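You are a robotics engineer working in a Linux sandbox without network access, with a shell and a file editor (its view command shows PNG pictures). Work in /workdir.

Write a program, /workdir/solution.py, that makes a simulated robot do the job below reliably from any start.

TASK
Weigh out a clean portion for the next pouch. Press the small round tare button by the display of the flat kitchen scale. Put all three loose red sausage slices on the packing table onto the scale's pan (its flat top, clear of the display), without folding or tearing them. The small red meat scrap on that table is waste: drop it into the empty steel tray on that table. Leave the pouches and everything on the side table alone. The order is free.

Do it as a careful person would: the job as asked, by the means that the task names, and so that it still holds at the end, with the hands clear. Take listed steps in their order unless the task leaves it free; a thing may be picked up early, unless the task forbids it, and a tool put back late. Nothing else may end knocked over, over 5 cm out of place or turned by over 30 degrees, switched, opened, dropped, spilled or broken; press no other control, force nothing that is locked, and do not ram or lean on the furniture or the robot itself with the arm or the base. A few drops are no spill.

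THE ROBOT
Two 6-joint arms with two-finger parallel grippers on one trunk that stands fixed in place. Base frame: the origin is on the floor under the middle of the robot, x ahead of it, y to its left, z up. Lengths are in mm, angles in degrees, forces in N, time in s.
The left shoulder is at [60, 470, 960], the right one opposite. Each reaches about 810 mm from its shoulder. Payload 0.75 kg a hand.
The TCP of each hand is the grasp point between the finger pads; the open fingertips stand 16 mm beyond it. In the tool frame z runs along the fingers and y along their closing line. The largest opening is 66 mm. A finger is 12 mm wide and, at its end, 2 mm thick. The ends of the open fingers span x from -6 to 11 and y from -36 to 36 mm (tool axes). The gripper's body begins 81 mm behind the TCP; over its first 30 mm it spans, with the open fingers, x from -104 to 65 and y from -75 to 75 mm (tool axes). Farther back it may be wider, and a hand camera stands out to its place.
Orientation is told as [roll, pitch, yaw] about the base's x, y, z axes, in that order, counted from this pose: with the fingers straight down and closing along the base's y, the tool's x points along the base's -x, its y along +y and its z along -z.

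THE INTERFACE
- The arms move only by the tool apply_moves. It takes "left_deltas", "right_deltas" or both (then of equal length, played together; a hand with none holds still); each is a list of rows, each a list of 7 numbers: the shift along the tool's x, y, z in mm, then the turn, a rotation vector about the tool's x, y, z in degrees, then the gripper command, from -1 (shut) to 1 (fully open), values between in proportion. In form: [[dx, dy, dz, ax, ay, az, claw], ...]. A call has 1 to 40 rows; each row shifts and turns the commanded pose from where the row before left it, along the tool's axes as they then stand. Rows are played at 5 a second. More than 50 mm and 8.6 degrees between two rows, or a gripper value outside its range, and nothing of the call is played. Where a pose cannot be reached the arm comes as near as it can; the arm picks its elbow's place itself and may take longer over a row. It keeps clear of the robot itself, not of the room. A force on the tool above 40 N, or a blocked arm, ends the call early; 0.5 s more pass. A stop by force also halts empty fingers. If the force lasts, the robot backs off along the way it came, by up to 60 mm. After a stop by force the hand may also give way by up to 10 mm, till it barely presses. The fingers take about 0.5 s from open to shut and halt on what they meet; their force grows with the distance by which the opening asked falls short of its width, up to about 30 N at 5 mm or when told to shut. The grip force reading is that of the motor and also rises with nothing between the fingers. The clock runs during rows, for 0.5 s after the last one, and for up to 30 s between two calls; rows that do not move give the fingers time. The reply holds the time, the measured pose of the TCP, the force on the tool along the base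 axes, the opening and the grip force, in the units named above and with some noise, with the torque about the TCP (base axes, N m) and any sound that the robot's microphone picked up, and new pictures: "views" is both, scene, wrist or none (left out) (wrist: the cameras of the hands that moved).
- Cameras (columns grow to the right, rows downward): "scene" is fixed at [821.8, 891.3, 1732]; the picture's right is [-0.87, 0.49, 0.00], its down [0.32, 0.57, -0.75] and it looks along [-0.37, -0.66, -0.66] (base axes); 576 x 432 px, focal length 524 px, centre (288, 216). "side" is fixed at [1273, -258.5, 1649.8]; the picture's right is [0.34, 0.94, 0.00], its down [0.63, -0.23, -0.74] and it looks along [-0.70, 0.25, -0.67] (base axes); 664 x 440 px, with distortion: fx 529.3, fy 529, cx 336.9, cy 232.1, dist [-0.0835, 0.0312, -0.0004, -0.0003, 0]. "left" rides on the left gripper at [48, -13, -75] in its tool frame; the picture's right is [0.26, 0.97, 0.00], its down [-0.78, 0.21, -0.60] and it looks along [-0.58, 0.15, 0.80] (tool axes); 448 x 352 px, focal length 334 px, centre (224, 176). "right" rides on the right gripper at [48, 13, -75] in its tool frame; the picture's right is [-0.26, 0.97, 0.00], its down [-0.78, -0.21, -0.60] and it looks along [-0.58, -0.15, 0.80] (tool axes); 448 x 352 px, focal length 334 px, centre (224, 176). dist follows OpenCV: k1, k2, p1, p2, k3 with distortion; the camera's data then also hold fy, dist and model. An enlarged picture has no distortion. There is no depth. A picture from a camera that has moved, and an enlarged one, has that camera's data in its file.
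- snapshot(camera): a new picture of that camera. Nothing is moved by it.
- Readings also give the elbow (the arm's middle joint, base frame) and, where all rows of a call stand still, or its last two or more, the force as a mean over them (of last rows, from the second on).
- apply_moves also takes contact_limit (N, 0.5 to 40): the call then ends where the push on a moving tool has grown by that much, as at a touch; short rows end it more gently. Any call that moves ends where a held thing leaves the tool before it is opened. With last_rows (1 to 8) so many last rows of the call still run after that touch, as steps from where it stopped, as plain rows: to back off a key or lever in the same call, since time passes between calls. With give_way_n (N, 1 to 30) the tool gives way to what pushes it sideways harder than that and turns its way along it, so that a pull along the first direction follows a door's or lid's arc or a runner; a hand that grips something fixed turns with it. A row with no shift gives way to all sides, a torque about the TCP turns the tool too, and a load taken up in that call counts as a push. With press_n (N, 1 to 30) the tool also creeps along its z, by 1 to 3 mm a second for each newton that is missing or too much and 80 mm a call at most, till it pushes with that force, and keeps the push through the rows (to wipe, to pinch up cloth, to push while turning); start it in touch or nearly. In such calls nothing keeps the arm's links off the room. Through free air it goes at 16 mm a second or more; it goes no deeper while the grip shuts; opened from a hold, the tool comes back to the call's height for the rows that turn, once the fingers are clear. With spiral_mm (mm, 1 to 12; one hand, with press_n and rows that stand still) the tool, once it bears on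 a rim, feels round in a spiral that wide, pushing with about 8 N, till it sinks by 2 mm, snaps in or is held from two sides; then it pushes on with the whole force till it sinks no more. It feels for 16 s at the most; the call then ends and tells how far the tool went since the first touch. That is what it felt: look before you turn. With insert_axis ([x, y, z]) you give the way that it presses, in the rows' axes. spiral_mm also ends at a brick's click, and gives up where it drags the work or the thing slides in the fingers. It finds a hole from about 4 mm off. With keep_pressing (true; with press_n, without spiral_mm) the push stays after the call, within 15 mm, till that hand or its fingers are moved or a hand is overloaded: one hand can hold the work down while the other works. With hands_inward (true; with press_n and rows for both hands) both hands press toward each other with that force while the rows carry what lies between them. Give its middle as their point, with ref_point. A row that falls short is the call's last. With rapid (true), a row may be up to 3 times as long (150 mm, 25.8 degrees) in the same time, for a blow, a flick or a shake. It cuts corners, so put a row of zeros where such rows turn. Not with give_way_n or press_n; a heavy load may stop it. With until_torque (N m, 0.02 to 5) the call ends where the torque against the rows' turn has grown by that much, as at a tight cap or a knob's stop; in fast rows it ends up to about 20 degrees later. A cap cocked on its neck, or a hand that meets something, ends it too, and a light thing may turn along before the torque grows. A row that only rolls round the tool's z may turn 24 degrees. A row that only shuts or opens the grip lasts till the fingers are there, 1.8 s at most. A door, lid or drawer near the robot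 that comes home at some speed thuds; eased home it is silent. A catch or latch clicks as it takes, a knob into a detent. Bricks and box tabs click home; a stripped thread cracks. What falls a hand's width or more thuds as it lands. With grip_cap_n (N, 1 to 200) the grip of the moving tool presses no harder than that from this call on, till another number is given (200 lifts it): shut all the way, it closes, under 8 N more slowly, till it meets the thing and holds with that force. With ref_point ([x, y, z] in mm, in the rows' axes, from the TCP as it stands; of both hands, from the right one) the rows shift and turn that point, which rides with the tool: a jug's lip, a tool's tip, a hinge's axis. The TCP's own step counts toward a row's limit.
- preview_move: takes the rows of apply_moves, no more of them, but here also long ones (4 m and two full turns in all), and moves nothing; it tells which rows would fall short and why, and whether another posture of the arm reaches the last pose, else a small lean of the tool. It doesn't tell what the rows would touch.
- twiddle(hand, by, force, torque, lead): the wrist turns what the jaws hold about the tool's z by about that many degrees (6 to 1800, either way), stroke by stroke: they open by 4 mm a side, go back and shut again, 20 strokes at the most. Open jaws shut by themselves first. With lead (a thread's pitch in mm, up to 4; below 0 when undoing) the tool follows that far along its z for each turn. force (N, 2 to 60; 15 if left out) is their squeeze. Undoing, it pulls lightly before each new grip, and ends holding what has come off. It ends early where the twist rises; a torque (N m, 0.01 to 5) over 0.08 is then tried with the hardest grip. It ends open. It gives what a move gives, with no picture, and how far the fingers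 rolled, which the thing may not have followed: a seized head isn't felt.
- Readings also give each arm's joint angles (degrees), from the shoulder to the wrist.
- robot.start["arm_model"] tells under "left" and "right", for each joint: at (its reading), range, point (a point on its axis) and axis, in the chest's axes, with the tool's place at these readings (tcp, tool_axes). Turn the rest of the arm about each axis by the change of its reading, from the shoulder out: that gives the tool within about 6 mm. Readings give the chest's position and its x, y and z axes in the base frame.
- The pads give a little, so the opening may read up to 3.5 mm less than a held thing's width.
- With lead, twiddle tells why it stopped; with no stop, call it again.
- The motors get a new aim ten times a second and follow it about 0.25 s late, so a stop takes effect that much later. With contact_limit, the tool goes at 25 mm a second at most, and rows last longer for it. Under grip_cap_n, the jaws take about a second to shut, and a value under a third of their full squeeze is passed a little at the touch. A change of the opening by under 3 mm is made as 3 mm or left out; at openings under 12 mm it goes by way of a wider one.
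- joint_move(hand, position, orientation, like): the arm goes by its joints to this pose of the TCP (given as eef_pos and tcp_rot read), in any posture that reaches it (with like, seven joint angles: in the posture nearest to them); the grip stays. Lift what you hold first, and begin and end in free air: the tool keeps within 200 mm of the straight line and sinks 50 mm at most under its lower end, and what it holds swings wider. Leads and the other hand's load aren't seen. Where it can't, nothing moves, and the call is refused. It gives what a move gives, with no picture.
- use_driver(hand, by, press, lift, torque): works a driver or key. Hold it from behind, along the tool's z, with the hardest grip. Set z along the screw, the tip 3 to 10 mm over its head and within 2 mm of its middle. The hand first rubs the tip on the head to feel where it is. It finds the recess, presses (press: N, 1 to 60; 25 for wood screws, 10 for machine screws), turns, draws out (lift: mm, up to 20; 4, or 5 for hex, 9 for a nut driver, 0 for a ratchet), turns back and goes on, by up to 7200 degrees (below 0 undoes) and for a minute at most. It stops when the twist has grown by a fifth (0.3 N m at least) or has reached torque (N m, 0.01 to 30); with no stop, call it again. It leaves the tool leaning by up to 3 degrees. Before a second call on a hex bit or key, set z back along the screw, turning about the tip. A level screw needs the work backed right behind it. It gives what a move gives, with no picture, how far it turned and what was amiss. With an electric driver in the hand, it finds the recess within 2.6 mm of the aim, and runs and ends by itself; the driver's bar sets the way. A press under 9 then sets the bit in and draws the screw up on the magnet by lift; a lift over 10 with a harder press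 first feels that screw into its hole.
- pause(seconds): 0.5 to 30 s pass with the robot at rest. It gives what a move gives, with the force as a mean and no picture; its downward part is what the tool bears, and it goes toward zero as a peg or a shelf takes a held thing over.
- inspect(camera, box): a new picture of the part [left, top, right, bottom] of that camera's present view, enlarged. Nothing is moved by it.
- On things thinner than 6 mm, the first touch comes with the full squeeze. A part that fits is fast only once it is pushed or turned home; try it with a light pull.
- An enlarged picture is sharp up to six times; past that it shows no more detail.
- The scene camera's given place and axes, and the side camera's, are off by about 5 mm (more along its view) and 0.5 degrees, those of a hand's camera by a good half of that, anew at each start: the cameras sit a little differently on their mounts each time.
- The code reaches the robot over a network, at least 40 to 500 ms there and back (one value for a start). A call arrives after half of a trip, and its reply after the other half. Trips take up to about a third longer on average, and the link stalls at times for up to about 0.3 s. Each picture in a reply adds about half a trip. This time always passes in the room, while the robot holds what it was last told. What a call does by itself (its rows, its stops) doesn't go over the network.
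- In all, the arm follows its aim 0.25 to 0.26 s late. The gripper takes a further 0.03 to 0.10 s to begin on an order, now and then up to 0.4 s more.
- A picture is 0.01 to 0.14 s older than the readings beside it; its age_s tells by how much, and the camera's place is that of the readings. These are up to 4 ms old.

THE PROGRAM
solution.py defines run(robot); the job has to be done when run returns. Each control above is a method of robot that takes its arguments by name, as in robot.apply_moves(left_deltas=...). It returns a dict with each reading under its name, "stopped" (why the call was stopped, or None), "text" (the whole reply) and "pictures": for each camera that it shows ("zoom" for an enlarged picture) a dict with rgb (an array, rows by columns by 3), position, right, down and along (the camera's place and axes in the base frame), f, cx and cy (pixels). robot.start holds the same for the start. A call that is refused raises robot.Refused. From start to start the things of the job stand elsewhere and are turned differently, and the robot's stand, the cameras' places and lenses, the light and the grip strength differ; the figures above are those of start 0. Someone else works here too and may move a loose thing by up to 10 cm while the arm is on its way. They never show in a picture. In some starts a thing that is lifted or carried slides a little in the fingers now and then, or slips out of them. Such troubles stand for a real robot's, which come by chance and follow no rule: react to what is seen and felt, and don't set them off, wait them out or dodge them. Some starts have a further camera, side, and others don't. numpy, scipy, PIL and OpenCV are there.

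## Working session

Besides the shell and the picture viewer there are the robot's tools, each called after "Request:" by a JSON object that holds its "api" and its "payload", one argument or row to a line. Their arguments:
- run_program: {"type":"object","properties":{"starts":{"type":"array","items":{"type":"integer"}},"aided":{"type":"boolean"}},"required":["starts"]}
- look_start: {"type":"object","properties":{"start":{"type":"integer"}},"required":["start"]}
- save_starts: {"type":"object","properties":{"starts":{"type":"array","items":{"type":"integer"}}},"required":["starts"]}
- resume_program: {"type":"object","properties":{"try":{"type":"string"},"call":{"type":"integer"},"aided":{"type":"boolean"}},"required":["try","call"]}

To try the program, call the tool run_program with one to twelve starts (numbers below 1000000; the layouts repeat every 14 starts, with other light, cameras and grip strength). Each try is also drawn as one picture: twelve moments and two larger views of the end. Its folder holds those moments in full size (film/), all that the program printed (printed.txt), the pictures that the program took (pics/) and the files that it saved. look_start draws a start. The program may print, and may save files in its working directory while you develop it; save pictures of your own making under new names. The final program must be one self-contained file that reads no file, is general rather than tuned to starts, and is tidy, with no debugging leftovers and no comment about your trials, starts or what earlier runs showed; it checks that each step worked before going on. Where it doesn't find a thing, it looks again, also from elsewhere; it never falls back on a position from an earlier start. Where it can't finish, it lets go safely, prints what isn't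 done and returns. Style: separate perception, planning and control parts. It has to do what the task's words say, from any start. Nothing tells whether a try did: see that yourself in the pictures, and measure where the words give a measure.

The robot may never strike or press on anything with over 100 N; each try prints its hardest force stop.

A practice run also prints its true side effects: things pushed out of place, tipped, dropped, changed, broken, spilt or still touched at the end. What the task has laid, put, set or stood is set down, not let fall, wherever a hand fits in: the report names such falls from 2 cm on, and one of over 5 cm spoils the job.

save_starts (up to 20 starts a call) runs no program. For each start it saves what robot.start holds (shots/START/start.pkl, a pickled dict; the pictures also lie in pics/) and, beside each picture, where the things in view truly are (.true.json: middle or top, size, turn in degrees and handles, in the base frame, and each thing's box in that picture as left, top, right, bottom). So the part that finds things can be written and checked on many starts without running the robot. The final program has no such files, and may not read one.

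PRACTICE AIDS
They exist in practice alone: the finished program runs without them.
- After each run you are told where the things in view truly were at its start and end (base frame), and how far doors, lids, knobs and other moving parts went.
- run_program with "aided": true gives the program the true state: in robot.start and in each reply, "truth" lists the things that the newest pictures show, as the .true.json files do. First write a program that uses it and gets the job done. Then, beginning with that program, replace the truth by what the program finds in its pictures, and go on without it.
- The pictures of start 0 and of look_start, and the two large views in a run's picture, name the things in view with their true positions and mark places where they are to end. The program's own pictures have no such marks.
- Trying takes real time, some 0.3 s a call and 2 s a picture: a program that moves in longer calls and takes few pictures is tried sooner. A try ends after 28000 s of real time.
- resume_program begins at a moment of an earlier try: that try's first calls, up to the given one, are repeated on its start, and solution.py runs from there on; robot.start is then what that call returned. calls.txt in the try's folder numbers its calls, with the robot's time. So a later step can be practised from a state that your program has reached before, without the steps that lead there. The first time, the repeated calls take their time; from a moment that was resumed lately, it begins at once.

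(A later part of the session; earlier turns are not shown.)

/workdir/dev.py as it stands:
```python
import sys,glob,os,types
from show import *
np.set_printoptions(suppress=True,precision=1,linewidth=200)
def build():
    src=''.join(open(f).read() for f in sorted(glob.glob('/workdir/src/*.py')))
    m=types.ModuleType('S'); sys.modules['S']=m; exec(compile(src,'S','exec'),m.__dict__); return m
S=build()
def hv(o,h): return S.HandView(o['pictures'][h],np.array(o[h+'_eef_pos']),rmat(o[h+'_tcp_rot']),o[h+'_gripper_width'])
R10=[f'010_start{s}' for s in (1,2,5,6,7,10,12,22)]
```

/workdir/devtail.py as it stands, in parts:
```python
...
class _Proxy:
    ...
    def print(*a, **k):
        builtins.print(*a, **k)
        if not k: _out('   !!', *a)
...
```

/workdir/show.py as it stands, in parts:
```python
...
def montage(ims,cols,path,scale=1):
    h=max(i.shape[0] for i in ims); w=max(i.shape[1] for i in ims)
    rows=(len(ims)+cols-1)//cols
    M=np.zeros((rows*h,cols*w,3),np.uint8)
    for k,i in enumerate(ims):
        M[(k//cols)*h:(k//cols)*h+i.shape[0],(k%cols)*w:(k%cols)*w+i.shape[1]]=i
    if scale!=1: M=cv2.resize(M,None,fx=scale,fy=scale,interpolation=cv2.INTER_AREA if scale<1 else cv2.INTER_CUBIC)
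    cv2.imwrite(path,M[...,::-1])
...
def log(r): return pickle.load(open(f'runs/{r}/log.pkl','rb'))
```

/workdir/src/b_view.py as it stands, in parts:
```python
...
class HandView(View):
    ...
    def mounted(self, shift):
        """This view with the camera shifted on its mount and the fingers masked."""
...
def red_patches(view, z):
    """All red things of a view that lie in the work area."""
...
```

View /workdir/runs/012_start0/film.png

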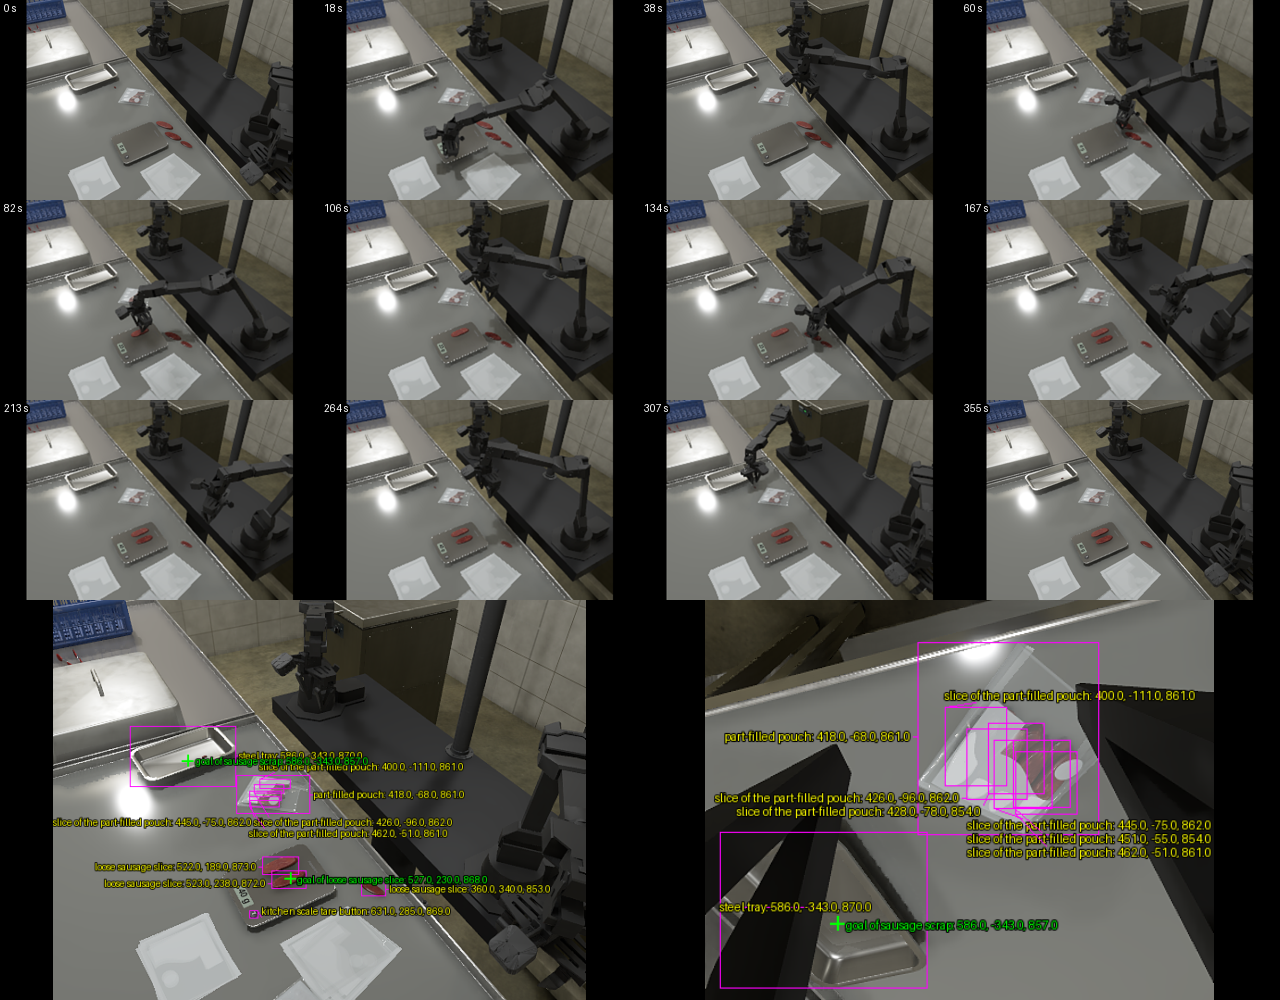

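```bash
cd /workdir && cut -c1-230 runs/012_start0/out.txt | head -135
```

```text
1 fixed_views<search<locate_scale<tare None r [0 0 0 0 0 0] None None F None w None None  {'taken': ''} PIC 
   # find_scale (Frame[553.4 229.8 868. ] 357.0 0.67)
2 move<travel<look<locate_scale 5.2 l [ -78.4 -494.1  -27.    -1.2   -6.7    3.1] [401.6, 210.4, 1094.0] [1.0, -5.1, -3.1] F [-13.8, 12.1, -11.5] w 66.1 0.0    
3 move<travel<look<locate_scale 6.1 l [-0.7 -0.9 24.4  1.   0.1 -0.1] [405.9, 206.5, 1073.9] [0.2, -5.1, -3.0] F [3.5, -4.1, 7.5] w 66.1 0.0   PIC [([388.0, 190.0, 855.0], 859.0, [856.0, 852.0, 851.0, 858.0])]
   # find_scale (Frame[560.8 231.3 868. ] 360.0 0.65)
   # fit_scale (Frame[540.6 231.  861.2] 360.9 [ 0.5  3.4 -0.1])
4 move<travel<tare 8.3 l [-63.3  83.7  48.    3.3 -18.3  14.5] [492.4, 278.0, 1025.6] [0.6, -21.4, -17.8] F [16.5, -7.6, 5.6] w 66.1 0.1    
5 move<travel<tare 9.3 l [ -2.6   0.  -13.7   0.1  -2.    0.2] [490.1, 279.5, 1038.3] [0.5, -23.8, -18.2] F [17.1, -8.2, 5.7] w 66.1 0.0    
6 move<travel<tare 10.2 l [11.6 -1.1 26.5 -0.2  0.4 -0.1] [488.5, 279.4, 1019.2] [0.7, -24.3, -18.2] F [8.3, -3.7, 5.6] w 66.1 0.1   PIC 
   # find_scale (Frame[543.5 228.3 861.2] 360.0 0.61)
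   # fit_scale (Frame[546.5 228.9 867.5] 359.5 [-0.2 -1.7  0. ])
7 move<tare 12.4 l [-41.6   8.9  93.7  -0.    0.9  -0.1] [558.3, 266.8, 951.4] [0.7, -23.2, -18.0] F [-16.4, 6.4, -1.9] w 66.1 0.0   PIC 
   # find_scale (Frame[541.2 228.3 867.5] 360.0 0.57)
   # fit_scale (Frame[545.6 228.8 867. ] 358.0 [ 0.1 -1.7 -1.3])
8 move<tare 14.3 l [-53.5  35.5  53.4   0.2   1.5  -1.3] [637.5, 278.8, 924.2] [-0.1, -22.2, -16.5] F [-24.1, 7.4, -3.6] w 0.0 23.3    
9 move<settle<tare 15.3 l [ 4.2  0.7  4.9 -0.   0.4  0. ] [638.2, 279.5, 919.8] [-0.3, -21.7, -16.4] F [-19.4, 5.9, -2.0] w 0.0 23.3    
10 move<settle<tare 16.2 l [ 3.  -0.2  0.7 -0.2 -0.1  0.1] [637.1, 280.8, 915.1] [0.0, -21.4, -16.5] F [11.5, -4.1, 5.1] w 0.0 23.6    
11 move<settle<tare 17.1 l [ 1.2 -1.1  0.   0.1 -0.4  0. ] [636.4, 281.0, 909.4] [0.1, -21.5, -16.5] F [15.8, -4.4, 3.9] w 0.0 23.7    
12 move<sink<descend<press 18.3 l [ 3.3 -1.1  7.3  0.2 -0.3  0. ] [635.0, 279.9, 901.1] [0.1, -21.6, -16.5] F [15.3, -5.0, 3.1] w 0.0 23.6    
13 move<sink<descend<press 19.2 l [ 2.   0.3  6.8  0.2 -0.2  0. ] [636.1, 277.5, 900.3] [-0.3, -22.2, -16.9] F [10.4, -4.4, 4.1] w 0.0 23.4    
14 move<sink<descend<press 20.2 l [ 3.4  2.3  5.3 -0.4  0.4 -0.3] [635.2, 279.8, 894.9] [0.0, -22.1, -16.7] F [9.7, -3.5, 4.6] w 0.0 23.1    
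15 move<sink<press<tare 21.1 l [ 0.4  0.4  2.  -0.   0.3 -0.1] [635.3, 280.2, 894.5] [-0.1, -22.1, -16.4] F [-3.2, 1.1, 3.5] w 0.0 23.5    
16 move<sink<press<tare 22.1 l [ 0.3 -0.   2.  -0.   0.3  0.1] [634.8, 281.2, 890.5] [-0.1, -21.5, -16.3] F [-23.8, 6.7, -2.8] w 0.0 23.9    
17 move<sink<press<tare 23.0 l [-0.4 -0.9  2.3  0.  -0.3  0.2] [636.4, 280.5, 890.5] [-0.1, -21.6, -16.3] F [-25.2, 8.0, -1.1] w 0.0 23.3    
18 move<sink<press<tare 24.0 l [ 1.2 -0.6  1.7  0.  -0.2  0.2] [637.6, 280.2, 890.3] [0.0, -21.8, -16.5] F [2.5, -0.5, 5.2] w 0.0 23.4    
19 move<sink<press<tare 25.0 l [ 2.4 -0.7  1.2  0.1  0.   0. ] [637.7, 280.1, 888.5] [0.1, -22.1, -16.7] F [16.2, -4.6, 9.7] w 0.0 23.0  {'heard': 'click'}  
20 move<sink<press<tare 25.9 l [ 2.5 -0.6  1.2  0.1  0.3 -0.1] [637.7, 280.1, 888.4] [0.1, -22.3, -16.6] F [21.0, -5.5, 9.8] w 0.0 23.4    
21 move<sink<press<tare 26.9 l [ 0.8 -0.   1.9  0.   0.   0. ] [637.6, 280.1, 888.3] [0.1, -22.5, -16.6] F [19.3, -4.7, 11.8] w 0.0 23.7    
22 move<sink<press<tare 27.9 l [ 0.8 -0.   1.8  0.   0.   0. ] [637.6, 280.1, 888.3] [0.1, -22.6, -16.6] F [17.6, -5.4, 13.3] w 0.0 23.2    
23 move<sink<press<tare 28.8 l [ 0.8 -0.   1.8  0.   0.   0. ] [637.6, 280.1, 888.2] [0.1, -22.7, -16.6] F [16.6, -4.0, 14.3] w 0.0 23.3    
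24 move<sink<press<tare 29.8 l [ 0.8 -0.   1.8  0.   0.   0. ] [637.7, 280.1, 888.2] [0.1, -22.8, -16.6] F [14.7, -2.7, 15.8] w 0.0 23.6    
25 move<rise<tare 31.1 l [-27.7   0.1 -66.    0.    0.    0. ] [630.8, 280.9, 919.1] [0.2, -19.0, -16.6] F [-2.9, 0.6, -9.0] w 0.0 23.6    
26 move<rise<tare 32.1 l [-15.9   1.3 -25.2   0.1  -3.8  -0. ] [635.4, 278.6, 948.3] [-0.3, -22.2, -16.9] F [-0.3, -0.4, -6.5] w 0.0 23.4    
27 move<rise<travel<look 33.3 l [-15.1  -0.2 -36.9   0.    0.    0. ] [637.5, 278.3, 992.1] [-0.2, -22.9, -16.9] F [-3.7, 0.7, -8.9] w 0.0 23.2    
28 move<travel<look<locate_scale 35.8 l [ 185.5 -110.9 -148.9   -4.1   18.4  -18.9] [408.1, 200.5, 1095.4] [-0.5, -6.0, 2.4] F [16.4, -13.1, 7.9] w 65.7 0.1    
29 move<travel<look<locate_scale 37.0 l [ 6.5  1.7 32.3  0.1  1.9  0.1] [401.4, 201.6, 1064.1] [-0.3, -3.6, 2.3] F [15.1, -13.6, 9.5] w 65.7 0.0   PIC [([388.0, 190.0, 855.0], 859.0, [856.0, 852.0, 851.0, 858.0])]
   # find_scale (Frame[547.9 226.9 868. ] 360.8 0.70)
   # fit_scale (Frame[540.8 228.5 861.5] 359.7 [-0.   1.7  0. ])
30 fixed_views<search<find_loose_slices<weigh None r [0 0 0 0 0 0] None None F None w None None  {'taken': ''} PIC 
31 move<travel<look<line_up 40.5 l [ 35.9 -23.2   3.6  -4.1  12.1  41. ] [356.0, 192.2, 1070.9] [1.8, 7.8, -37.9] F [-14.1, 14.0, -9.9] w 65.7 0.1    
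32 move<travel<look<line_up 41.6 l [-10.6  -1.7  38.9  -0.    1.7   0.7] [359.8, 188.0, 1036.7] [1.8, 9.0, -38.7] F [3.1, -2.2, 7.4] w 65.7 0.1   PIC [([388.0, 190.0, 855.0], 859.0, [856.0, 852.0, 851.0, 858.0])]
   # sight (Patch[383.2 189.1] 90.1x35.5 a-54 z853.5 0.00)
   # plan_slot ([522.6 184.6 861.5] 359.67)
   # plan_grasp Grasp y-54 l8 o52
33 move<travel<line_up<straddle 43.4 l [ 93.6  11.5 -25.4  -0.5 -19.4  14. ] [302.7, 257.6, 1057.5] [2.1, -8.1, -53.7] F [9.1, -9.4, 6.3] w 65.7 0.0    
34 move<travel<line_up<straddle 44.3 l [ 7.  -0.8 21.2 -0.4 -1.8 -0.4] [300.5, 261.9, 1035.2] [2.2, -9.9, -53.2] F [9.5, -9.8, 5.8] w 65.7 0.2   PIC 
   # sight (Patch[380.9 190.4] 91.4x34.2 a-54 z853.5 0.00)
35 move<straddle<weigh 45.8 l [-24.8   3.6  60.   -0.2  -0.    0.1] [326.2, 238.1, 990.0] [2.7, -11.8, -53.4] F [1.9, -0.3, 7.2] w 65.7 0.1   PIC 
   # sight (Patch[382.6 187.9] 91.8x34.2 a-55 z853.5 0.00)
36 move<straddle<weigh 47.3 l [-24.9   3.8  67.8   0.3   1.9   0. ] [351.1, 216.4, 923.9] [2.5, -8.9, -53.3] F [-10.0, 10.3, -0.9] w 65.7 0.1   PIC 
   # sight (Patch[384.6 186.5] 92.1x34.0 a-55 z853.5 0.00)
   # fit_tilt [-1.  -1.7 -0.9]
37 move<straddle<weigh 48.6 l [-48.5   8.8  14.7   0.8   0.8  -0.2] [389.7, 180.7, 915.8] [1.9, -8.6, -53.0] F [-11.4, 10.0, -3.3] w 51.7 0.1    
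38 move<sink<descend<straddle 49.8 l [ 2.8 -0.4  7.7  0.2  0.5  0.1] [389.4, 178.4, 910.8] [1.4, -8.2, -53.0] F [-5.2, 4.7, 2.2] w 51.7 0.1    
39 move<sink<descend<straddle 51.0 l [ 4.4  1.3  7.5 -0.3  0.1  0.1] [388.8, 179.8, 905.1] [1.5, -8.3, -53.1] F [2.2, -2.7, 6.3] w 51.7 0.0    
40 move<sink<descend<straddle 52.1 l [ 2.9  0.9  7.7 -0.2  0.2  0. ] [388.8, 182.8, 897.1] [2.0, -8.1, -53.3] F [1.8, -3.2, 6.5] w 51.7 0.0    
41 move<sink<descend<straddle 53.2 l [ 0.5 -1.   8.   0.3  0.  -0.2] [388.6, 182.4, 888.8] [1.7, -8.0, -53.3] F [0.1, -0.4, 5.1] w 51.7 0.1    
42 move<sink<descend<straddle 54.2 l [ 0.4 -0.5  5.7 -0.  -0.1 -0.2] [389.2, 182.3, 883.7] [1.7, -8.1, -52.9] F [3.4, -2.1, 6.4] w 51.7 0.1    
43 view<last_check<straddle<weigh None l [0 0 0 0 0 0] None None F None w None None  {'taken': ''} PIC 
   # shift_between [0.4 1. ]
44 move<sink<descend<straddle 55.8 l [ 1.8 -0.   7.8  0.  -0.   0.2] [388.7, 183.0, 875.0] [1.8, -8.2, -53.1] F [2.7, -2.9, 7.2] w 51.7 0.1    
45 move<sink<descend<straddle 56.7 l [ 0.2  0.1  3.   0.1  0.1 -0. ] [388.9, 182.9, 873.1] [1.8, -8.3, -53.1] F [2.7, -2.8, 6.2] w 51.7 0.1    
46 move<sink<descend<straddle 57.7 l [0.3 0.  2.  0.1 0.2 0. ] [388.0, 183.1, 869.8] [1.3, -7.9, -53.1] F [-0.3, -0.8, 5.1] w 51.7 0.1    
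47 move<sink<descend<straddle 58.6 l [-0.4  0.6  2.1 -0.4 -0.2 -0. ] [388.2, 183.3, 867.6] [1.3, -7.8, -53.1] F [-3.5, 0.6, 7.1] w 51.7 0.0    
48 move<sink<descend<straddle 59.6 l [-0.5  0.4  2.1 -0.4 -0.3 -0. ] [390.0, 183.6, 867.5] [1.9, -8.1, -53.2] F [5.0, -3.5, 16.3] w 51.7 0.4    
49 shoulder_up<ease<straddle<weigh 60.5 l [ -3.3   0.7 -10.7  -0.3  -1.2  -0. ] [389.7, 183.5, 867.7] [2.1, -8.2, -53.3] F [0.1, -0.5, -1.7] w 51.7 0.4    
   # plan_slot ([522.6 184.6 861.5] 359.67)
50 grip<lay_on_pan<weigh 61.9 l [0. 0. 0. 0. 0. 0.] [390.2, 182.8, 867.8] [2.2, -8.5, -53.3] F [9.0, -8.9, 2.7] w 25.1 0.9    
51 shoulder_up<lay_on_pan<weigh 62.8 l [-2.1  0.5 -5.9 -0.2 -0.8 -0. ] [390.0, 183.1, 867.8] [2.2, -8.4, -53.3] F [2.4, -3.0, -6.8] w 25.1 0.3    
52 move<rise<lay_on_pan<weigh 64.6 l [ -4.9   1.3 -33.3   0.    0.    0. ] [388.7, 184.9, 896.0] [2.0, -7.7, -53.3] F [-1.4, 0.0, -9.6] w 25.1 0.7    
53 move<rise<lay_on_pan<weigh 65.5 l [-2.9  0.1 -5.2 -0.2 -0.7 -0. ] [390.2, 183.8, 901.8] [2.3, -8.3, -53.3] F [0.8, -1.2, -7.5] w 25.1 0.2    
54 view<lay_on_pan<weigh None l [0 0 0 0 0 0] None None F None w None None  {'taken': ''} PIC 
   # held_slope -2.00
55 shoulder_up<lay_on_pan<weigh 66.8 l [ 3.3 -0.8 11.   0.3  1.5  0. ] [390.6, 182.7, 904.2] [2.2, -8.8, -53.2] F [-4.2, 2.8, -0.5] w 25.1 0.8    
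56 move<carry<lay_on_pan<weigh 68.0 l [-11.3  14.9   5.   -1.    0.1  -7.8] [408.7, 182.3, 904.0] [1.9, -9.3, -45.7] F [-13.4, 10.7, -2.1] w 25.1 0.5    
57 move<carry<lay_on_pan<weigh 69.2 l [-13.5  14.4   5.1  -1.2   0.5  -8.1] [428.6, 183.0, 901.3] [1.7, -9.1, -37.4] F [-13.7, 10.5, -1.7] w 25.1 0.7    
58 move<carry<lay_on_pan<weigh 70.4 l [-15.5  11.6   2.6  -1.    0.1  -7.7] [447.3, 183.7, 900.9] [1.8, -9.3, -29.7] F [-14.6, 10.7, -3.1] w 25.1 0.7    
59 move<carry<lay_on_pan<weigh 71.5 l [-17.5   9.2   2.5  -0.7   0.3  -7.8] [467.5, 183.6, 901.4] [1.3, -8.8, -21.9] F [-15.7, 10.2, -3.2] w 25.1 0.1    
60 move<carry<lay_on_pan<weigh 72.7 l [-17.4   6.7   2.7  -0.9  -0.3  -7.9] [486.4, 183.4, 902.4] [0.7, -9.4, -13.8] F [-16.1, 11.5, -2.7] w 25.1 0.7    
61 move<carry<lay_on_pan<weigh 73.9 l [-18.    4.7   3.9  -1.3   0.2  -7.6] [506.0, 184.2, 901.5] [0.7, -9.4, -6.1] F [-18.3, 12.2, -1.9] w 25.1 0.4    
62 move<carry<lay_on_pan<weigh 75.1 l [-18.1   1.7   3.   -1.1   0.3  -7.8] [524.5, 185.3, 900.5] [0.4, -9.3, 1.9] F [-19.6, 11.9, -3.2] w 25.1 1.2    
63 view<lay_on_pan<weigh None l [0 0 0 0 0 0] None None F None w None None  {'taken': ''} PIC 
   # held_slope -4.00
64 move<sink<descend<lay_on_pan 76.7 l [ 1.4 -0.8  7.9 -0.1  0.1  0.1] [524.9, 185.4, 893.7] [0.8, -8.7, 2.2] F [-16.0, 10.6, -0.8] w 25.1 0.0    
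65 move<sink<descend<lay_on_pan 77.6 l [ 1.  -0.9  3.1  0.4 -0.5  0.4] [527.5, 184.0, 890.9] [0.3, -9.5, 2.1] F [7.4, -5.2, 4.9] w 25.1 1.1    
66 move<sink<descend<lay_on_pan 78.6 l [ 3.3  0.7  1.5 -0.1  0.3  0.3] [525.4, 183.9, 888.1] [0.5, -9.3, 1.8] F [7.3, -5.0, 2.5] w 25.1 1.0    
67 grip<lay_on_pan<weigh 79.9 l [0. 0. 0. 0. 0. 0.] [524.6, 184.4, 886.2] [0.6, -9.1, 1.5] F [7.9, -4.4, 3.1] w 41.8 0.0    
68 shoulder_up<lay_on_pan<weigh 80.8 l [ -4.9  -1.  -18.6   1.1  -1.7  -0.2] [524.5, 184.4, 887.9] [0.6, -9.3, 1.5] F [16.7, -9.8, -4.3] w 41.8 0.0    
69 move<rise<lay_on_pan<weigh 82.2 l [ -4.5   0.3 -27.2   0.    0.    0. ] [522.1, 186.2, 912.5] [1.0, -9.0, 1.7] F [-2.5, 2.7, -9.2] w 41.8 0.1    
70 move<rise<travel<look 83.5 l [-11.7   1.3 -74.    0.    0.    0. ] [520.8, 186.3, 988.7] [0.9, -9.1, 1.6] F [-2.6, 2.3, -8.4] w 41.8 0.0    
71 move<travel<look<locate_scale 85.5 l [ 102.2   20.9 -117.4    0.4    4.9   -0.2] [406.9, 201.9, 1100.0] [-0.2, -5.4, 1.7] F [16.0, -12.2, 6.2] w 65.7 0.0    
72 move<travel<look<locate_scale 86.6 l [ 5.9  0.4 36.7 -0.7  1.2 -0.1] [402.1, 202.5, 1063.9] [0.7, -4.0, 1.7] F [16.1, -12.7, 8.1] w 65.7 0.0   PIC 
   # find_scale (Frame[546.5 220.  868.5] 360.0 0.68)
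   # fit_scale (Frame[541.5 226.4 861.4] 358.7 [ 1.1  1.7 -0. ])
73 move<travel<look<line_up 89.1 l [68.7 51.9  6.2 -1.9 12.4 31.4] [345.9, 265.0, 1061.7] [0.9, 8.3, -29.1] F [13.6, -10.1, 4.6] w 65.7 0.1    
74 move<travel<look<line_up 90.2 l [-1.5  1.  30.5 -0.3  1.   0.3] [341.3, 271.4, 1033.3] [1.1, 10.0, -29.9] F [13.3, -10.6, 5.3] w 65.7 0.0   PIC 
   # sight (Patch[383.5 271.9] 82.3x32.5 a-57 z854.0 0.00)
   # plan_slot ([523.6 231.8 861.4] 358.73)
   # plan_grasp Grasp y-57 l2 o49
75 move<travel<line_up<straddle 92.3 l [ 58.3  29.9 -27.7  -2.4 -15.5  24.6] [316.7, 331.8, 1065.5] [2.4, -5.3, -54.7] F [9.9, -6.9, 8.8] w 65.7 0.0    
76 move<travel<line_up<straddle 93.5 l [ 1.7 -2.  30.1 -0.   0.4  0.2] [316.2, 331.3, 1040.2] [2.6, -5.7, -54.8] F [6.0, -1.6, 6.6] w 65.7 0.0   PIC [([360.0, 340.0, 853.0], 856.0, [852.0, 855.0, 855.0, 851.0])]
   # sight (Patch[380.2 273.2] 82.6x33.1 a-58 z854.0 0.00)
77 move<straddle<weigh 95.0 l [-22.1   2.1  62.4   0.2   0.8   0.1] [336.5, 311.7, 983.1] [2.9, -5.4, -55.1] F [1.8, 0.3, 6.1] w 65.7 0.1   PIC [([360.0, 340.0, 853.0], 856.0, [852.0, 855.0, 855.0, 851.0])]
   # sight (Patch[382.1 271.2] 82.7x32.8 a-58 z854.0 0.00)
78 move<straddle<weigh 96.5 l [-26.    3.9  57.6   0.4   0.5  -0.2] [357.4, 291.1, 926.6] [2.4, -4.5, -55.0] F [-6.1, 3.8, 2.0] w 65.7 0.1   PIC [([389.0, 270.0, 854.0], 858.0, [855.0, 852.0, 851.0, 855.0])]
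   # sight (Patch[384.  269.3] 82.6x32.8 a-58 z854.0 0.00)
   # fit_tilt [-1.5 -1.5 -0. ]
79 move<straddle<weigh 97.8 l [-39.6   9.2  13.    0.3   1.7  -0.1] [386.7, 264.0, 913.4] [2.1, -2.8, -54.9] F [-11.7, 8.3, -4.0] w 49.0 0.0    
80 move<sink<descend<straddle 98.9 l [-1.   1.   8.1  0.  -0.  -0.1] [389.1, 262.8, 907.1] [2.0, -2.6, -55.0] F [-8.2, 4.9, 2.0] w 49.0 0.2    
81 move<sink<descend<straddle 100.0 l [ 1.3 -0.2  7.9 -0.1 -0.2 -0.2] [391.3, 261.1, 903.3] [2.3, -3.3, -54.6] F [2.2, -2.0, 7.2] w 49.0 0.1    
   !! slices: the hand met something on the way down
82 move<rise<let_go 101.4 l [ -4.5   3.1 -77.5   0.    0.    0. ] [388.6, 263.7, 962.5] [1.3, -1.2, -54.5] F [-1.8, 0.5, -9.2] w 49.0 0.0    
83 move<rise<let_go 102.4 l [ -4.    1.  -14.3  -1.   -2.1   0. ] [391.4, 263.1, 977.9] [2.2, -3.2, -54.6] F [-0.5, 1.3, -7.4] w 49.0 0.0    
84 move<travel<look<locate_scale 105.1 l [ -47.5  -41.1 -113.2   -2.5    0.4  -55.4] [402.9, 202.4, 1105.9] [-0.1, -6.2, 0.8] F [-14.4, 12.8, -12.0] w 65.7 0.0    
85 move<travel<look<locate_scale 106.4 l [ 2.7 -0.1 43.1 -1.   1.8 -0.1] [403.5, 200.1, 1068.8] [0.6, -4.6, 1.1] F [1.4, -1.8, 6.0] w 65.7 0.0   PIC 
   # find_scale (Frame[547.2 218.5 868.5] 360.0 0.69)
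   # fit_scale (Frame[541.4 226.7 862.3] 358.7 [ 1.6  1.5 -0.1])
86 move<travel<look<line_up 108.9 l [69.9 55.9 10.7 -1.7 13.  30.3] [351.5, 267.4, 1049.1] [1.2, 10.4, -28.5] F [14.4, -10.1, 4.2] w 65.7 0.1    
87 move<travel<look<line_up 109.8 l [  8.8  -0.6 -10.8   0.   -1.2   0.4] [344.3, 270.7, 1061.6] [1.2, 9.3, -28.9] F [13.6, -10.1, 5.1] w 65.7 0.2    
88 move<travel<look<line_up 111.0 l [-6.  -0.9 29.7  0.1 -0.1  0.1] [343.1, 270.5, 1035.9] [1.0, 9.1, -29.1] F [12.4, -7.0, 5.9] w 65.7 0.0   PIC 
   # sight (Patch[383.4 271.5] 82.4x32.5 a-57 z854.0 0.00)
   # plan_slot ([523.5 232.2 862.3] 358.67)
   # plan_grasp Grasp y-57 l12 o49
89 move<travel<line_up<straddle 113.3 l [ 99.7  39.  -32.3  -0.1 -24.5  25.6] [289.8, 365.3, 1066.1] [2.7, -15.3, -55.5] F [8.5, -3.8, 7.6] w 65.7 0.0    
90 move<travel<line_up<straddle 114.2 l [ 8.  -1.  28.4  0.2  0.3 -0.2] [289.7, 366.5, 1040.3] [2.6, -15.6, -55.5] F [5.6, -2.9, 7.4] w 65.7 0.0   PIC 
   # sight (Patch[374.9 278.6] 81.2x32.0 a-57 z854.0 0.00)
91 move<straddle<weigh 115.7 l [-17.    1.6  65.8   0.1   0.6  -0.2] [310.9, 342.9, 983.9] [2.6, -15.4, -55.5] F [1.7, 0.9, 8.5] w 65.7 0.1   PIC 
   # sight (Patch[378.  274.9] 81.7x31.9 a-57 z854.0 0.00)
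92 move<straddle<weigh 117.2 l [-32.4   5.5  65.5   0.1   0.4  -0.2] [342.2, 309.5, 925.3] [2.0, -14.4, -54.8] F [-10.0, 6.9, -0.7] w 65.7 0.1   PIC [([360.0, 340.0, 853.0], 856.0, [852.0, 855.0, 855.0, 851.0])]
   # sight (Patch[382.4 270.3] 83.0x32.3 a-58 z854.0 0.00)
   # fit_tilt [-2.9 -2.6  0.1]
93 move<straddle<weigh 118.7 l [-62.   10.6  22.5   0.    3.2   0.1] [391.6, 264.7, 916.8] [2.2, -11.4, -54.9] F [-11.0, 7.3, -3.5] w 49.0 0.0    
94 move<settle<straddle<weigh 119.7 l [-0.2 -3.1  0.7  0.2  0.2 -0.1] [390.6, 261.0, 916.5] [2.1, -11.3, -54.9] F [-5.6, 4.7, -0.5] w 49.0 0.0    
95 move<sink<descend<straddle 120.8 l [ 3.7 -0.4  7.4  0.1  0.1 -0.1] [390.9, 260.8, 913.4] [2.4, -11.7, -54.9] F [3.1, -0.9, 6.6] w 49.0 0.0    
96 move<sink<descend<straddle 122.0 l [ 4.  -0.6  7.4  0.4  0.5 -0.1] [388.2, 261.9, 905.7] [1.6, -11.1, -54.8] F [2.1, -2.6, 7.6] w 49.0 0.1    
```

```bash
cd /workdir && cut -c1-200 runs/012_start0/out.txt | sed -n '168,200p'; echo ...; cut -c1-200 runs/012_start0/out.txt | tail -75
```

```text
125 shoulder_up<lay_on_pan<weigh 152.6 l [ -6.1  -0.3 -17.3   0.9  -1.8  -0.3] [523.8, 233.7, 888.6] [2.5, -13.4, 0.4] F [7.7, -4.7, -5.0] w 39.9 0.1    
126 move<rise<lay_on_pan<weigh 153.9 l [ -6.3   1.2 -26.6   0.    0.    0. ] [522.1, 234.6, 911.6] [2.8, -12.9, 0.5] F [-2.4, 1.5, -8.8] w 39.9 0.1    
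127 move<rise<lay_on_pan<weigh 154.9 l [-2.6 -0.7 -3.9  0.3 -0.5  0.1] [523.6, 233.5, 915.5] [2.6, -13.2, 0.1] F [-2.1, 0.6, -9.0] w 39.9 0.0    
128 move<rise<travel<look 156.2 l [-16.6   3.2 -70.5   0.    0.    0. ] [523.7, 233.9, 988.6] [2.6, -13.5, 0.3] F [-1.7, 0.8, -9.5] w 39.9 0.0    
129 move<travel<look<locate_scale 158.2 l [ 100.9  -24.7 -124.     0.4   10.2   -0.1] [405.0, 203.3, 1095.5] [2.3, -4.0, 0.7] F [-1.3, 2.1, -9.5] w 66.1 0.0    
130 move<travel<look<locate_scale 159.4 l [ 2.7 -1.6 31.7  0.1  0.7 -0.1] [402.9, 201.7, 1068.7] [2.0, -3.6, 0.5] F [16.0, -14.2, 7.7] w 66.1 0.1   PIC 
   # find_scale (Frame[552.5 214.8 868.4] 360.0 0.67)
   # fit_scale (Frame[540.9 226.6 861.1] 358.7 [ 2.8  2.6 -0.1])
131 move<travel<look<line_up 162.0 l [100.7 118.3  15.1   0.3  12.   21.6] [321.0, 333.2, 1062.6] [0.2, 7.9, -20.5] F [11.9, -6.7, 4.1] w 66.1 0.0    
132 move<travel<look<line_up 163.2 l [-2.6  0.6 31.3 -0.5  1.2  0.3] [316.3, 336.3, 1037.2] [0.2, 8.9, -20.8] F [6.4, -4.5, 6.3] w 66.1 0.1   PIC [([360.0, 340.0, 853.0], 856.0, [852.0, 855.0, 855.0, 
   # sight (Patch[354.3 344.4] 58.1x23.2 a-68 z853.9 0.00)
   # plan_slot ([524.  276.9 861.1] 358.73)
   # plan_grasp Grasp y-68 l0 o39
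133 move<travel<line_up<straddle 165.9 l [ 54.8  44.2 -24.1  -5.3 -11.5  44.7] [305.2, 405.6, 1061.1] [2.8, -1.6, -65.6] F [11.2, -4.4, 7.3] w 66.1 0.1    
134 move<travel<line_up<straddle 166.9 l [ 1.4 -2.2 26.1 -0.1 -0.4  0.1] [303.6, 406.3, 1037.1] [2.7, -1.9, -66.1] F [12.2, -3.2, 5.7] w 66.1 0.0   PIC 
   !! slices: the thing is not where it was seen
135 move<travel<look<locate_scale 170.2 l [-192.1 -100.8  -44.2   -1.6   -2.4  -67.1] [400.1, 205.9, 1094.0] [-0.4, -6.6, 0.9] F [-13.1, 12.3, -11.5] w 66.1 0.1    
136 move<travel<look<locate_scale 171.5 l [-0.3 -3.1 31.8  0.2  0.7 -0.2] [405.5, 199.4, 1067.9] [-0.9, -6.4, 1.2] F [2.3, -1.4, 7.7] w 66.1 0.2   PIC 
   # find_scale (Frame[535.6 225.8 868.4] 358.1 0.68)
   # fit_scale (Frame[541.4 226.9 862.1] 358.5 [ 0.2 -0.  -0. ])
137 move<travel<look<line_up 174.1 l [106.  122.9   7.8  -1.9  15.3  21.9] [319.8, 333.9, 1053.6] [0.3, 9.4, -20.4] F [12.7, -6.9, 3.8] w 66.1 0.2    
138 move<travel<look<line_up 175.0 l [ 0.3  1.4 22.7 -0.2 -0.4  0.3] [315.3, 339.0, 1030.5] [0.7, 10.0, -20.5] F [14.5, -6.1, 4.0] w 66.1 0.0   PIC [([360.0, 340.0, 853.0], 856.0, [852.0, 855.0, 855.0
   # sight (Patch[354.5 344.9] 58.0x23.3 a-68 z853.9 0.00)
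   # plan_slot ([524.7 277.3 862.1] 358.52)
   # plan_grasp Grasp y-68 l0 o39
139 move<travel<line_up<straddle 177.8 l [ 53.1  43.6 -30.3  -5.1 -12.9  44.9] [304.3, 407.7, 1065.6] [2.9, -2.5, -65.8] F [10.5, -3.2, 5.5] w 66.1 0.1    
140 move<travel<line_up<straddle 178.9 l [ 0.1 -2.  30.6  0.1  0.4  0. ] [303.7, 406.4, 1038.3] [3.1, -2.6, -65.9] F [7.9, -1.5, 6.5] w 66.1 0.1   PIC 
   !! slices: the thing is not where it was seen
141 move<travel<look<locate_scale 182.2 l [-192.3 -100.3  -42.4   -1.5   -1.6  -66.7] [401.1, 204.8, 1092.5] [-0.4, -6.2, 0.6] F [-12.4, 10.9, -10.9] w 66.1 0.0    
142 move<travel<look<locate_scale 183.2 l [-0.2 -1.3 29.2  0.4  0.3 -0.3] [405.4, 200.9, 1068.9] [-0.9, -6.5, 1.0] F [2.9, -3.5, 7.7] w 66.1 0.1   PIC 
   # find_scale (Frame[535.4 227.5 868.4] 357.0 0.67)
   # fit_scale (Frame[541.7 226.4 861.1] 358.5 [ 0.   0.  -0.1])
143 move<travel<look<line_up 185.7 l [105.7 121.9   8.7  -1.8  15.4  21.5] [321.2, 334.1, 1053.3] [0.0, 9.7, -20.4] F [12.8, -6.9, 3.4] w 66.1 0.1    
...
   # find_scale (Frame[533.  225.  868.4] 358.1 0.67)
   # fit_scale (Frame[541.4 226.1 860.6] 358.3 [ 0.1 -0.1 -0. ])
191 move<travel<look<line_up 280.0 l [104.7 121.5   9.1  -1.9  15.1  21.4] [322.4, 333.0, 1053.0] [0.6, 9.5, -20.2] F [12.1, -7.3, 3.0] w 66.1 0.0    
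192 move<travel<look<line_up 281.1 l [ 2.8  1.5 22.5  0.1 -0.5  0.2] [314.1, 339.0, 1031.8] [0.5, 9.9, -20.5] F [13.5, -7.4, 5.3] w 66.1 0.0   PIC 
   # sight (Patch[355.  344.6] 58.3x23.3 a-69 z853.9 0.00)
   # plan_slot ([524.9 276.6 860.6] 358.30)
   # plan_grasp Grasp y-69 l0 o39
193 move<travel<line_up<straddle 283.9 l [ 51.5  44.9 -29.3  -5.2 -12.7  45.1] [303.5, 408.3, 1065.8] [2.7, -2.7, -65.7] F [10.3, -3.8, 7.9] w 66.1 0.1    
194 move<travel<line_up<straddle 285.0 l [-1.1 -0.6 31.  -0.1  0.5  0.3] [304.3, 407.6, 1038.9] [3.4, -3.0, -66.2] F [4.8, -0.3, 7.6] w 66.1 0.0   PIC 
   !! slices: the thing is not where it was seen
195 move<travel<rest<<lambda> 288.3 l [129.5 249.8 -61.2   2.2   1.8 -68.7] [338.8, 702.8, 1091.3] [-2.6, -1.5, 2.1] F [-10.4, -9.8, -10.1] w 66.1 0.1    
196 move<travel<rest<<lambda> 289.2 l [ 0.5  3.7 26.9 -0.3 -0.2 -0.5] [340.8, 707.0, 1066.8] [-2.2, -1.9, 2.9] F [4.3, 2.8, 6.5] w 66.1 0.1    
197 fixed_views<search<locate_tray<discard None r [0 0 0 0 0 0] None None F None w None None  {'taken': ''} PIC 
   # find_tray (Frame[ 593.4 -343.3  890. ] 6.0 0.93)
198 fixed_views<search<discard None r [0 0 0 0 0 0] None None F None w None None  {'taken': ''} PIC 
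199 move<travel<look<line_up 292.7 r [-129.8 -155.2   42.     0.2    1.9  -29.6] [427.6, -232.0, 1062.8] [0.5, 2.6, 29.5] F [-15.0, -8.8, -7.3] w 66.1 0.0    
200 move<travel<look<line_up 293.9 r [-4.9 -1.7 31.6  0.5 -0.1 -0.2] [434.3, -230.5, 1035.6] [0.3, 1.9, 30.0] F [2.2, 2.2, 7.3] w 66.1 0.0   PIC 
   # sight (Patch[ 483.3 -211.3] 17.3x9.9 a-73 z852.5 0.00)
   # plan_grasp Grasp y107 l0 o26
201 move<travel<line_up<straddle 297.7 r [ 32.6 -64.  -28.    1.5  -1.4 -77.2] [482.0, -291.8, 1058.5] [0.2, 0.2, 107.0] F [-19.7, -7.1, -10.3] w 66.1 0.0    
202 move<travel<line_up<straddle 298.6 r [-0.9 -1.5 25.   0.2 -0.2 -0.2] [484.9, -290.9, 1037.2] [0.0, 0.1, 107.2] F [5.3, 2.7, 6.5] w 66.1 0.1   PIC 
   # sight (Patch[ 485.6 -207.6] 16.9x9.4 a-77 z852.5 0.00)
203 move<straddle<discard 300.3 r [-30.3  -9.5  58.7  -0.   -0.1   0. ] [486.3, -260.7, 981.4] [-0.3, 0.1, 107.2] F [3.9, 1.4, 5.9] w 66.1 0.0   PIC 
   # sight (Patch[ 487.3 -210.4] 17.2x9.4 a-78 z852.5 0.00)
204 move<straddle<discard 302.0 r [-23.8  -7.3  54.9  -0.3  -0.1   0. ] [487.8, -235.5, 925.5] [-0.3, -0.1, 107.2] F [3.0, 2.1, 5.6] w 66.1 0.0   PIC [([492.0, -213.0, 852.0], None, [])]
   # sight (Patch[ 489.1 -214. ] 17.0x9.4 a-78 z852.5 0.00)
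   # fit_tilt [-2.6 -1.4 -0.7]
205 move<straddle<discard 303.3 r [-20.   -8.5   9.6  -0.9  -2.8   0.1] [487.5, -215.6, 909.9] [1.2, -2.5, 107.2] F [-17.0, -10.9, -2.5] w 25.8 0.1    
206 move<settle<straddle<discard 304.2 r [-0.9 -3.   0.5  0.6 -0.4  0.1] [488.6, -211.7, 909.3] [1.2, -3.2, 107.1] F [-15.0, -8.9, -0.4] w 25.8 0.0    
207 move<sink<descend<straddle 305.4 r [ 2.9 -0.9  7.9  0.6  0.3 -0. ] [492.9, -210.2, 905.8] [-0.2, -3.2, 107.1] F [2.7, 1.8, 4.6] w 25.8 0.1    
208 move<sink<descend<straddle 306.5 r [ 3.1  3.8  7.9 -0.8  0.3 -0. ] [490.3, -213.9, 898.1] [0.5, -3.1, 107.2] F [3.0, 1.9, 5.1] w 25.8 0.1    
209 move<sink<descend<straddle 307.7 r [ 0.3  0.1  8.  -0.1  0.2  0.1] [490.2, -215.3, 890.4] [0.6, -2.7, 107.2] F [3.5, 1.8, 6.0] w 25.8 0.0    
210 move<sink<descend<straddle 308.9 r [-1.1 -0.4  8.1 -0.  -0.2  0.1] [490.4, -214.3, 882.2] [0.6, -2.6, 107.2] F [4.3, 2.0, 5.3] w 25.8 0.0    
211 view<last_check<straddle<discard None r [0 0 0 0 0 0] None None F None w None None  {'taken': ''} PIC 
   # shift_between [0.2 1. ]
212 move<sink<descend<straddle 310.4 r [-1.  -0.4  8.1 -0.  -0.3  0.1] [491.0, -213.5, 874.8] [0.6, -2.7, 106.9] F [4.4, 1.2, 5.8] w 25.8 0.0    
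213 move<sink<descend<straddle 311.4 r [-0.6  0.5  3.8 -0.1 -0.2 -0.2] [489.7, -213.4, 870.9] [0.7, -2.8, 106.9] F [3.5, 1.6, 5.5] w 25.8 0.1    
214 move<sink<descend<straddle 312.3 r [-0.2 -0.7  2.   0.  -0.1 -0.2] [488.8, -213.1, 866.9] [1.0, -2.8, 107.2] F [-5.8, -4.3, 4.4] w 25.8 0.0    
215 move<sink<descend<straddle 313.3 r [ 0.3 -1.5  2.   0.4 -0.1  0.1] [489.2, -212.8, 867.1] [0.9, -2.8, 107.3] F [-1.0, -0.3, 9.2] w 27.0 2.6    
216 move<sink<descend<straddle 314.4 r [ 0.5 -1.   2.   0.3 -0.1  0.2] [489.6, -212.8, 867.1] [0.4, -3.0, 107.2] F [-0.4, -1.6, 14.9] w 27.7 4.6    
217 shoulder_up<ease<straddle<discard 315.4 r [ -1.2  -1.7 -14.7   1.2  -0.3  -0.1] [489.1, -212.9, 867.2] [0.6, -3.1, 107.1] F [8.9, 3.6, 3.6] w 26.6 2.1    
218 grip<drop_in_tray<discard 317.9 r [0. 0. 0. 0. 0. 0.] [489.9, -212.1, 867.4] [0.3, -3.2, 107.1] F [0.3, -0.3, -0.8] w 8.0 11.4    
219 grip<drop_in_tray<discard 319.1 r [0. 0. 0. 0. 0. 0.] [489.9, -212.1, 867.5] [0.3, -3.2, 107.1] F [1.3, -0.1, -0.3] w 8.0 11.5    
220 shoulder_up<drop_in_tray<discard 320.1 r [-0.7 -1.2 -7.   0.8 -0.2 -0. ] [489.6, -211.0, 867.8] [0.3, -3.5, 107.2] F [5.5, 3.3, -2.7] w 8.0 11.5    
221 move<rise<drop_in_tray<discard 322.1 r [ -3.9   0.3 -64.3   0.    0.    0. ] [488.4, -211.5, 926.1] [0.9, -3.6, 107.4] F [-1.7, -1.4, -8.4] w 8.0 11.7    
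222 move<rise<drop_in_tray<discard 323.0 r [-0.5 -1.2 -6.1  0.6  0.1  0.2] [490.2, -212.2, 932.8] [0.2, -3.3, 107.0] F [1.0, -0.3, -8.5] w 8.0 11.3    
223 fixed_views<locate_tray<drop_in_tray<discard None r [0 0 0 0 0 0] None None F None w None None  {'taken': ''} PIC 
   # find_tray (Frame[ 587.7 -345.6  890. ] 174.0 0.71)
224 fixed_views<locate_tray<drop_in_tray<discard None r [0 0 0 0 0 0] None None F None w None None  {'taken': ''} PIC 
   # find_tray (Frame[ 589.4 -334.7  890. ] 6.0 0.98)
225 move<carry<drop_in_tray<discard 326.2 r [17.1 -1.9 -0.3 -0.   0.1 11.5] [497.1, -225.7, 936.5] [0.4, -3.2, 96.2] F [20.8, 12.3, 2.0] w 8.0 11.3    
226 move<carry<drop_in_tray<discard 327.5 r [19.3 -4.5  3.3 -0.4  0.2 12.1] [503.2, -245.3, 932.9] [1.3, -2.9, 83.8] F [17.6, 8.7, 0.3] w 8.0 11.4    
227 move<carry<drop_in_tray<discard 328.6 r [14.9 -7.5 -0.2 -0.1  0.2 11.2] [507.7, -260.9, 931.6] [2.2, -2.6, 72.7] F [21.1, 8.9, 1.4] w 8.0 11.0    
228 move<carry<drop_in_tray<discard 329.8 r [ 13.5 -12.   -1.6   0.3   0.3  11.6] [514.2, -276.8, 931.7] [2.3, -1.9, 61.1] F [9.8, 4.7, -3.4] w 8.0 11.3    
229 move<carry<drop_in_tray<discard 331.0 r [ 11.9 -14.4  -1.4  -0.1   0.1  11.5] [519.9, -294.7, 932.0] [2.9, -1.1, 49.5] F [11.5, 5.6, -2.9] w 8.0 11.0    
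230 move<carry<drop_in_tray<discard 332.3 r [  8.  -15.9  -1.1   0.2  -0.1  11.3] [525.9, -312.2, 932.3] [3.0, -0.8, 38.2] F [22.0, 7.4, 1.2] w 8.0 10.6    
231 move<carry<drop_in_tray<discard 333.4 r [  4.7 -16.6  -0.7   0.1   0.3  11.5] [529.8, -328.4, 931.7] [3.1, 0.0, 26.9] F [0.3, 0.3, -6.2] w 8.0 10.8    
232 move<carry<drop_in_tray<discard 334.6 r [  0.2 -18.7  -1.4   0.2   0.1  11.6] [536.9, -345.8, 937.7] [2.9, 0.3, 15.2] F [-10.9, -2.9, -7.0] w 8.0 11.3    
233 move<sink<descend<drop_in_tray 335.7 r [-0.4 -0.3  8.1  0.   0.4 -0.1] [538.7, -345.9, 937.9] [2.8, -0.3, 15.0] F [-8.3, -1.5, -1.5] w 8.0 10.6    
234 move<sink<descend<drop_in_tray 336.9 r [ 1.3  0.3  8.2 -0.1  1.  -0.3] [538.4, -346.0, 934.4] [2.8, 0.3, 15.0] F [-9.5, -2.5, 0.2] w 8.0 10.5    
235 move<sink<descend<drop_in_tray 338.0 r [ 1.   0.3  8.1 -0.1  0.4 -0.3] [538.0, -345.9, 928.1] [2.8, 0.7, 15.2] F [3.6, 0.5, 6.5] w 8.0 10.8    
236 move<sink<descend<drop_in_tray 339.2 r [ 0.5  0.1  8.  -0.1  0.  -0.1] [537.4, -346.0, 920.3] [2.8, 0.8, 15.2] F [4.3, 0.2, 6.0] w 8.0 11.5    
237 move<sink<descend<drop_in_tray 340.3 r [-0.1  0.1  8.  -0.1 -0.1 -0.1] [536.8, -345.4, 912.2] [2.8, 0.5, 15.5] F [2.7, 0.2, 5.8] w 8.0 10.7    
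238 move<sink<descend<drop_in_tray 341.5 r [-0.5 -0.7  8.  -0.1  0.2  0.2] [537.0, -344.7, 904.1] [3.0, 0.7, 15.6] F [4.8, 2.2, 5.6] w 8.0 10.9    
239 move<sink<descend<drop_in_tray 342.6 r [-0.1 -1.3  7.9  0.1  0.   0.3] [537.2, -345.1, 895.9] [2.8, 0.7, 15.3] F [4.1, 1.0, 5.2] w 8.0 10.9    
240 move<sink<descend<drop_in_tray 343.6 r [ 0.  -0.8  6.8 -0.1  0.  -0. ] [537.1, -345.1, 889.3] [3.0, 0.8, 15.4] F [3.9, 1.3, 6.2] w 8.0 11.5    
241 grip<drop_in_tray<discard 345.0 r [0. 0. 0. 0. 0. 0.] [537.0, -346.0, 888.2] [2.8, 0.9, 15.4] F [1.9, -0.4, 4.5] w 30.0 0.1    
242 move<rise<travel<look 346.5 r [  1.6   4.8 -98.8   0.    0.    0. ] [536.2, -346.6, 965.2] [2.9, 3.5, 15.5] F [-1.2, 0.1, -7.4] w 30.0 0.1    
243 move<rise<travel<look 347.5 r [  0.4   1.5 -21.9   0.1  -2.6  -0. ] [536.1, -346.5, 987.3] [2.8, 1.1, 15.3] F [-0.8, 0.2, -7.9] w 30.0 0.0    
244 move<travel<look<tray_holds_scrap 349.4 r [  76.7   40.7 -140.2   -0.1   -5.4    0.2] [449.1, -337.7, 1128.7] [2.9, -4.9, 14.6] F [0.0, -0.8, -8.6] w 65.7 0.0    
245 move<travel<look<tray_holds_scrap 350.6 r [ 0.4  1.  31.1  0.   0.7 -0.2] [451.6, -333.7, 1103.3] [2.9, -4.8, 14.6] F [18.8, 5.1, 8.9] w 65.7 0.1   PIC 
   # find_tray (Frame[ 577.7 -343.9  891.1] 3.0 0.31)
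246 move<travel<rest<<lambda> 354.2 r [145.4 251.6 -23.9   1.3   6.   14. ] [261.7, -108.5, 1139.0] [1.7, 0.2, 1.2] F [-8.8, -17.7, -14.6] w 65.7 0.0    
247 move<travel<rest<<lambda> 355.3 r [-8.3  0.2 34.2 -0.3  1.6  0.4] [270.5, -103.8, 1101.4] [1.7, 1.8, 0.6] F [5.7, 12.1, 8.5] w 65.7 0.0    
   !! Not done: laying the slices on the pan
```

```bash
cd /workdir && cat show.py; cat > t.py <<'E'
from dev import *
L=log('012_start0')
ims=[L[i][2]['pictures']['left']['rgb'] for i in (132,134,138,140,130,29)]
montage(ims,3,'v/a.png',1.2)
for i in (132,134,140):
    v=hv(L[i][2],'left').mounted(np.zeros(3))
    for p in S.red_patches(v,853.5): print(i,p.centre,p.length,p.width,p.whole,p.raggedness,p.solidity)
E
python3 t.py
```

```text
import pickle,json,numpy as np,cv2,sys,glob
def montage(ims,cols,path,scale=1):
    h=max(i.shape[0] for i in ims); w=max(i.shape[1] for i in ims)
    rows=(len(ims)+cols-1)//cols
    M=np.zeros((rows*h,cols*w,3),np.uint8)
    for k,i in enumerate(ims):
        M[(k//cols)*h:(k//cols)*h+i.shape[0],(k%cols)*w:(k%cols)*w+i.shape[1]]=i
    if scale!=1: M=cv2.resize(M,None,fx=scale,fy=scale,interpolation=cv2.INTER_AREA if scale<1 else cv2.INTER_CUBIC)
    cv2.imwrite(path,M[...,::-1])
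def load(s): return pickle.load(open(f'shots/{s}/start.pkl','rb'))
def truth(s): return json.load(open(f'shots/{s}/pics/000_scene.true.json'))['things']
from devlib import *
def ortho(p,c,half,z,res):
    g=np.arange(-half,half,res)+res/2
    X,Y=np.meshgrid(c[0]+g,c[1]-g)
    uv=proj(p,np.stack([X,Y,np.full_like(X,z)],-1)).astype(np.float32)-0.5
    return cv2.remap(p['rgb'],uv[...,0],uv[...,1],cv2.INTER_CUBIC)
def log(r): return pickle.load(open(f'runs/{r}/log.pkl','rb'))
132 [368.2 342.6] 60.315140914197286 24.31530941291568 True 0.02415487899015054 0.9865279990213036
132 [558.7 229.8] 101.64428805473659 33.17562053693677 True 0.03852153626056405 0.9815833729401647
132 [559.7 175. ] 113.76664089507042 38.46187975217852 True 0.04435451388223034 0.9844263769777103
134 [366.1 343.9] 54.95414747967935 24.989822373836155 True 0.030087793533040235 0.8762277229368667
134 [554.5 222.9] 102.90605295579473 37.550462803039125 True 0.025142699417921105 0.9794726550966469
134 [555.7 169.6] 113.45923341964503 42.017826711180945 True 0.03432521977405078 0.9799718684498336
134 [386.4 -69.6] 47.0221434820496 24.959505448701215 True 0.0741374113145315 0.7847026382199204
140 [366.3 343.9] 54.73155253805477 25.01693419589413 True 0.03329997953217026 0.8817595983723132
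140 [555.1 222.8] 102.90751064931703 37.32031707825374 True 0.02775281774161812 0.9799289164694356
140 [556.1 169.5] 113.40216855238188 41.93499836986963 True 0.03357507400077595 0.9819369701201566
140 [386.7 -68.3] 44.94674564947403 25.114728915796363 True 0.07751398773934823 0.796291910571437
```

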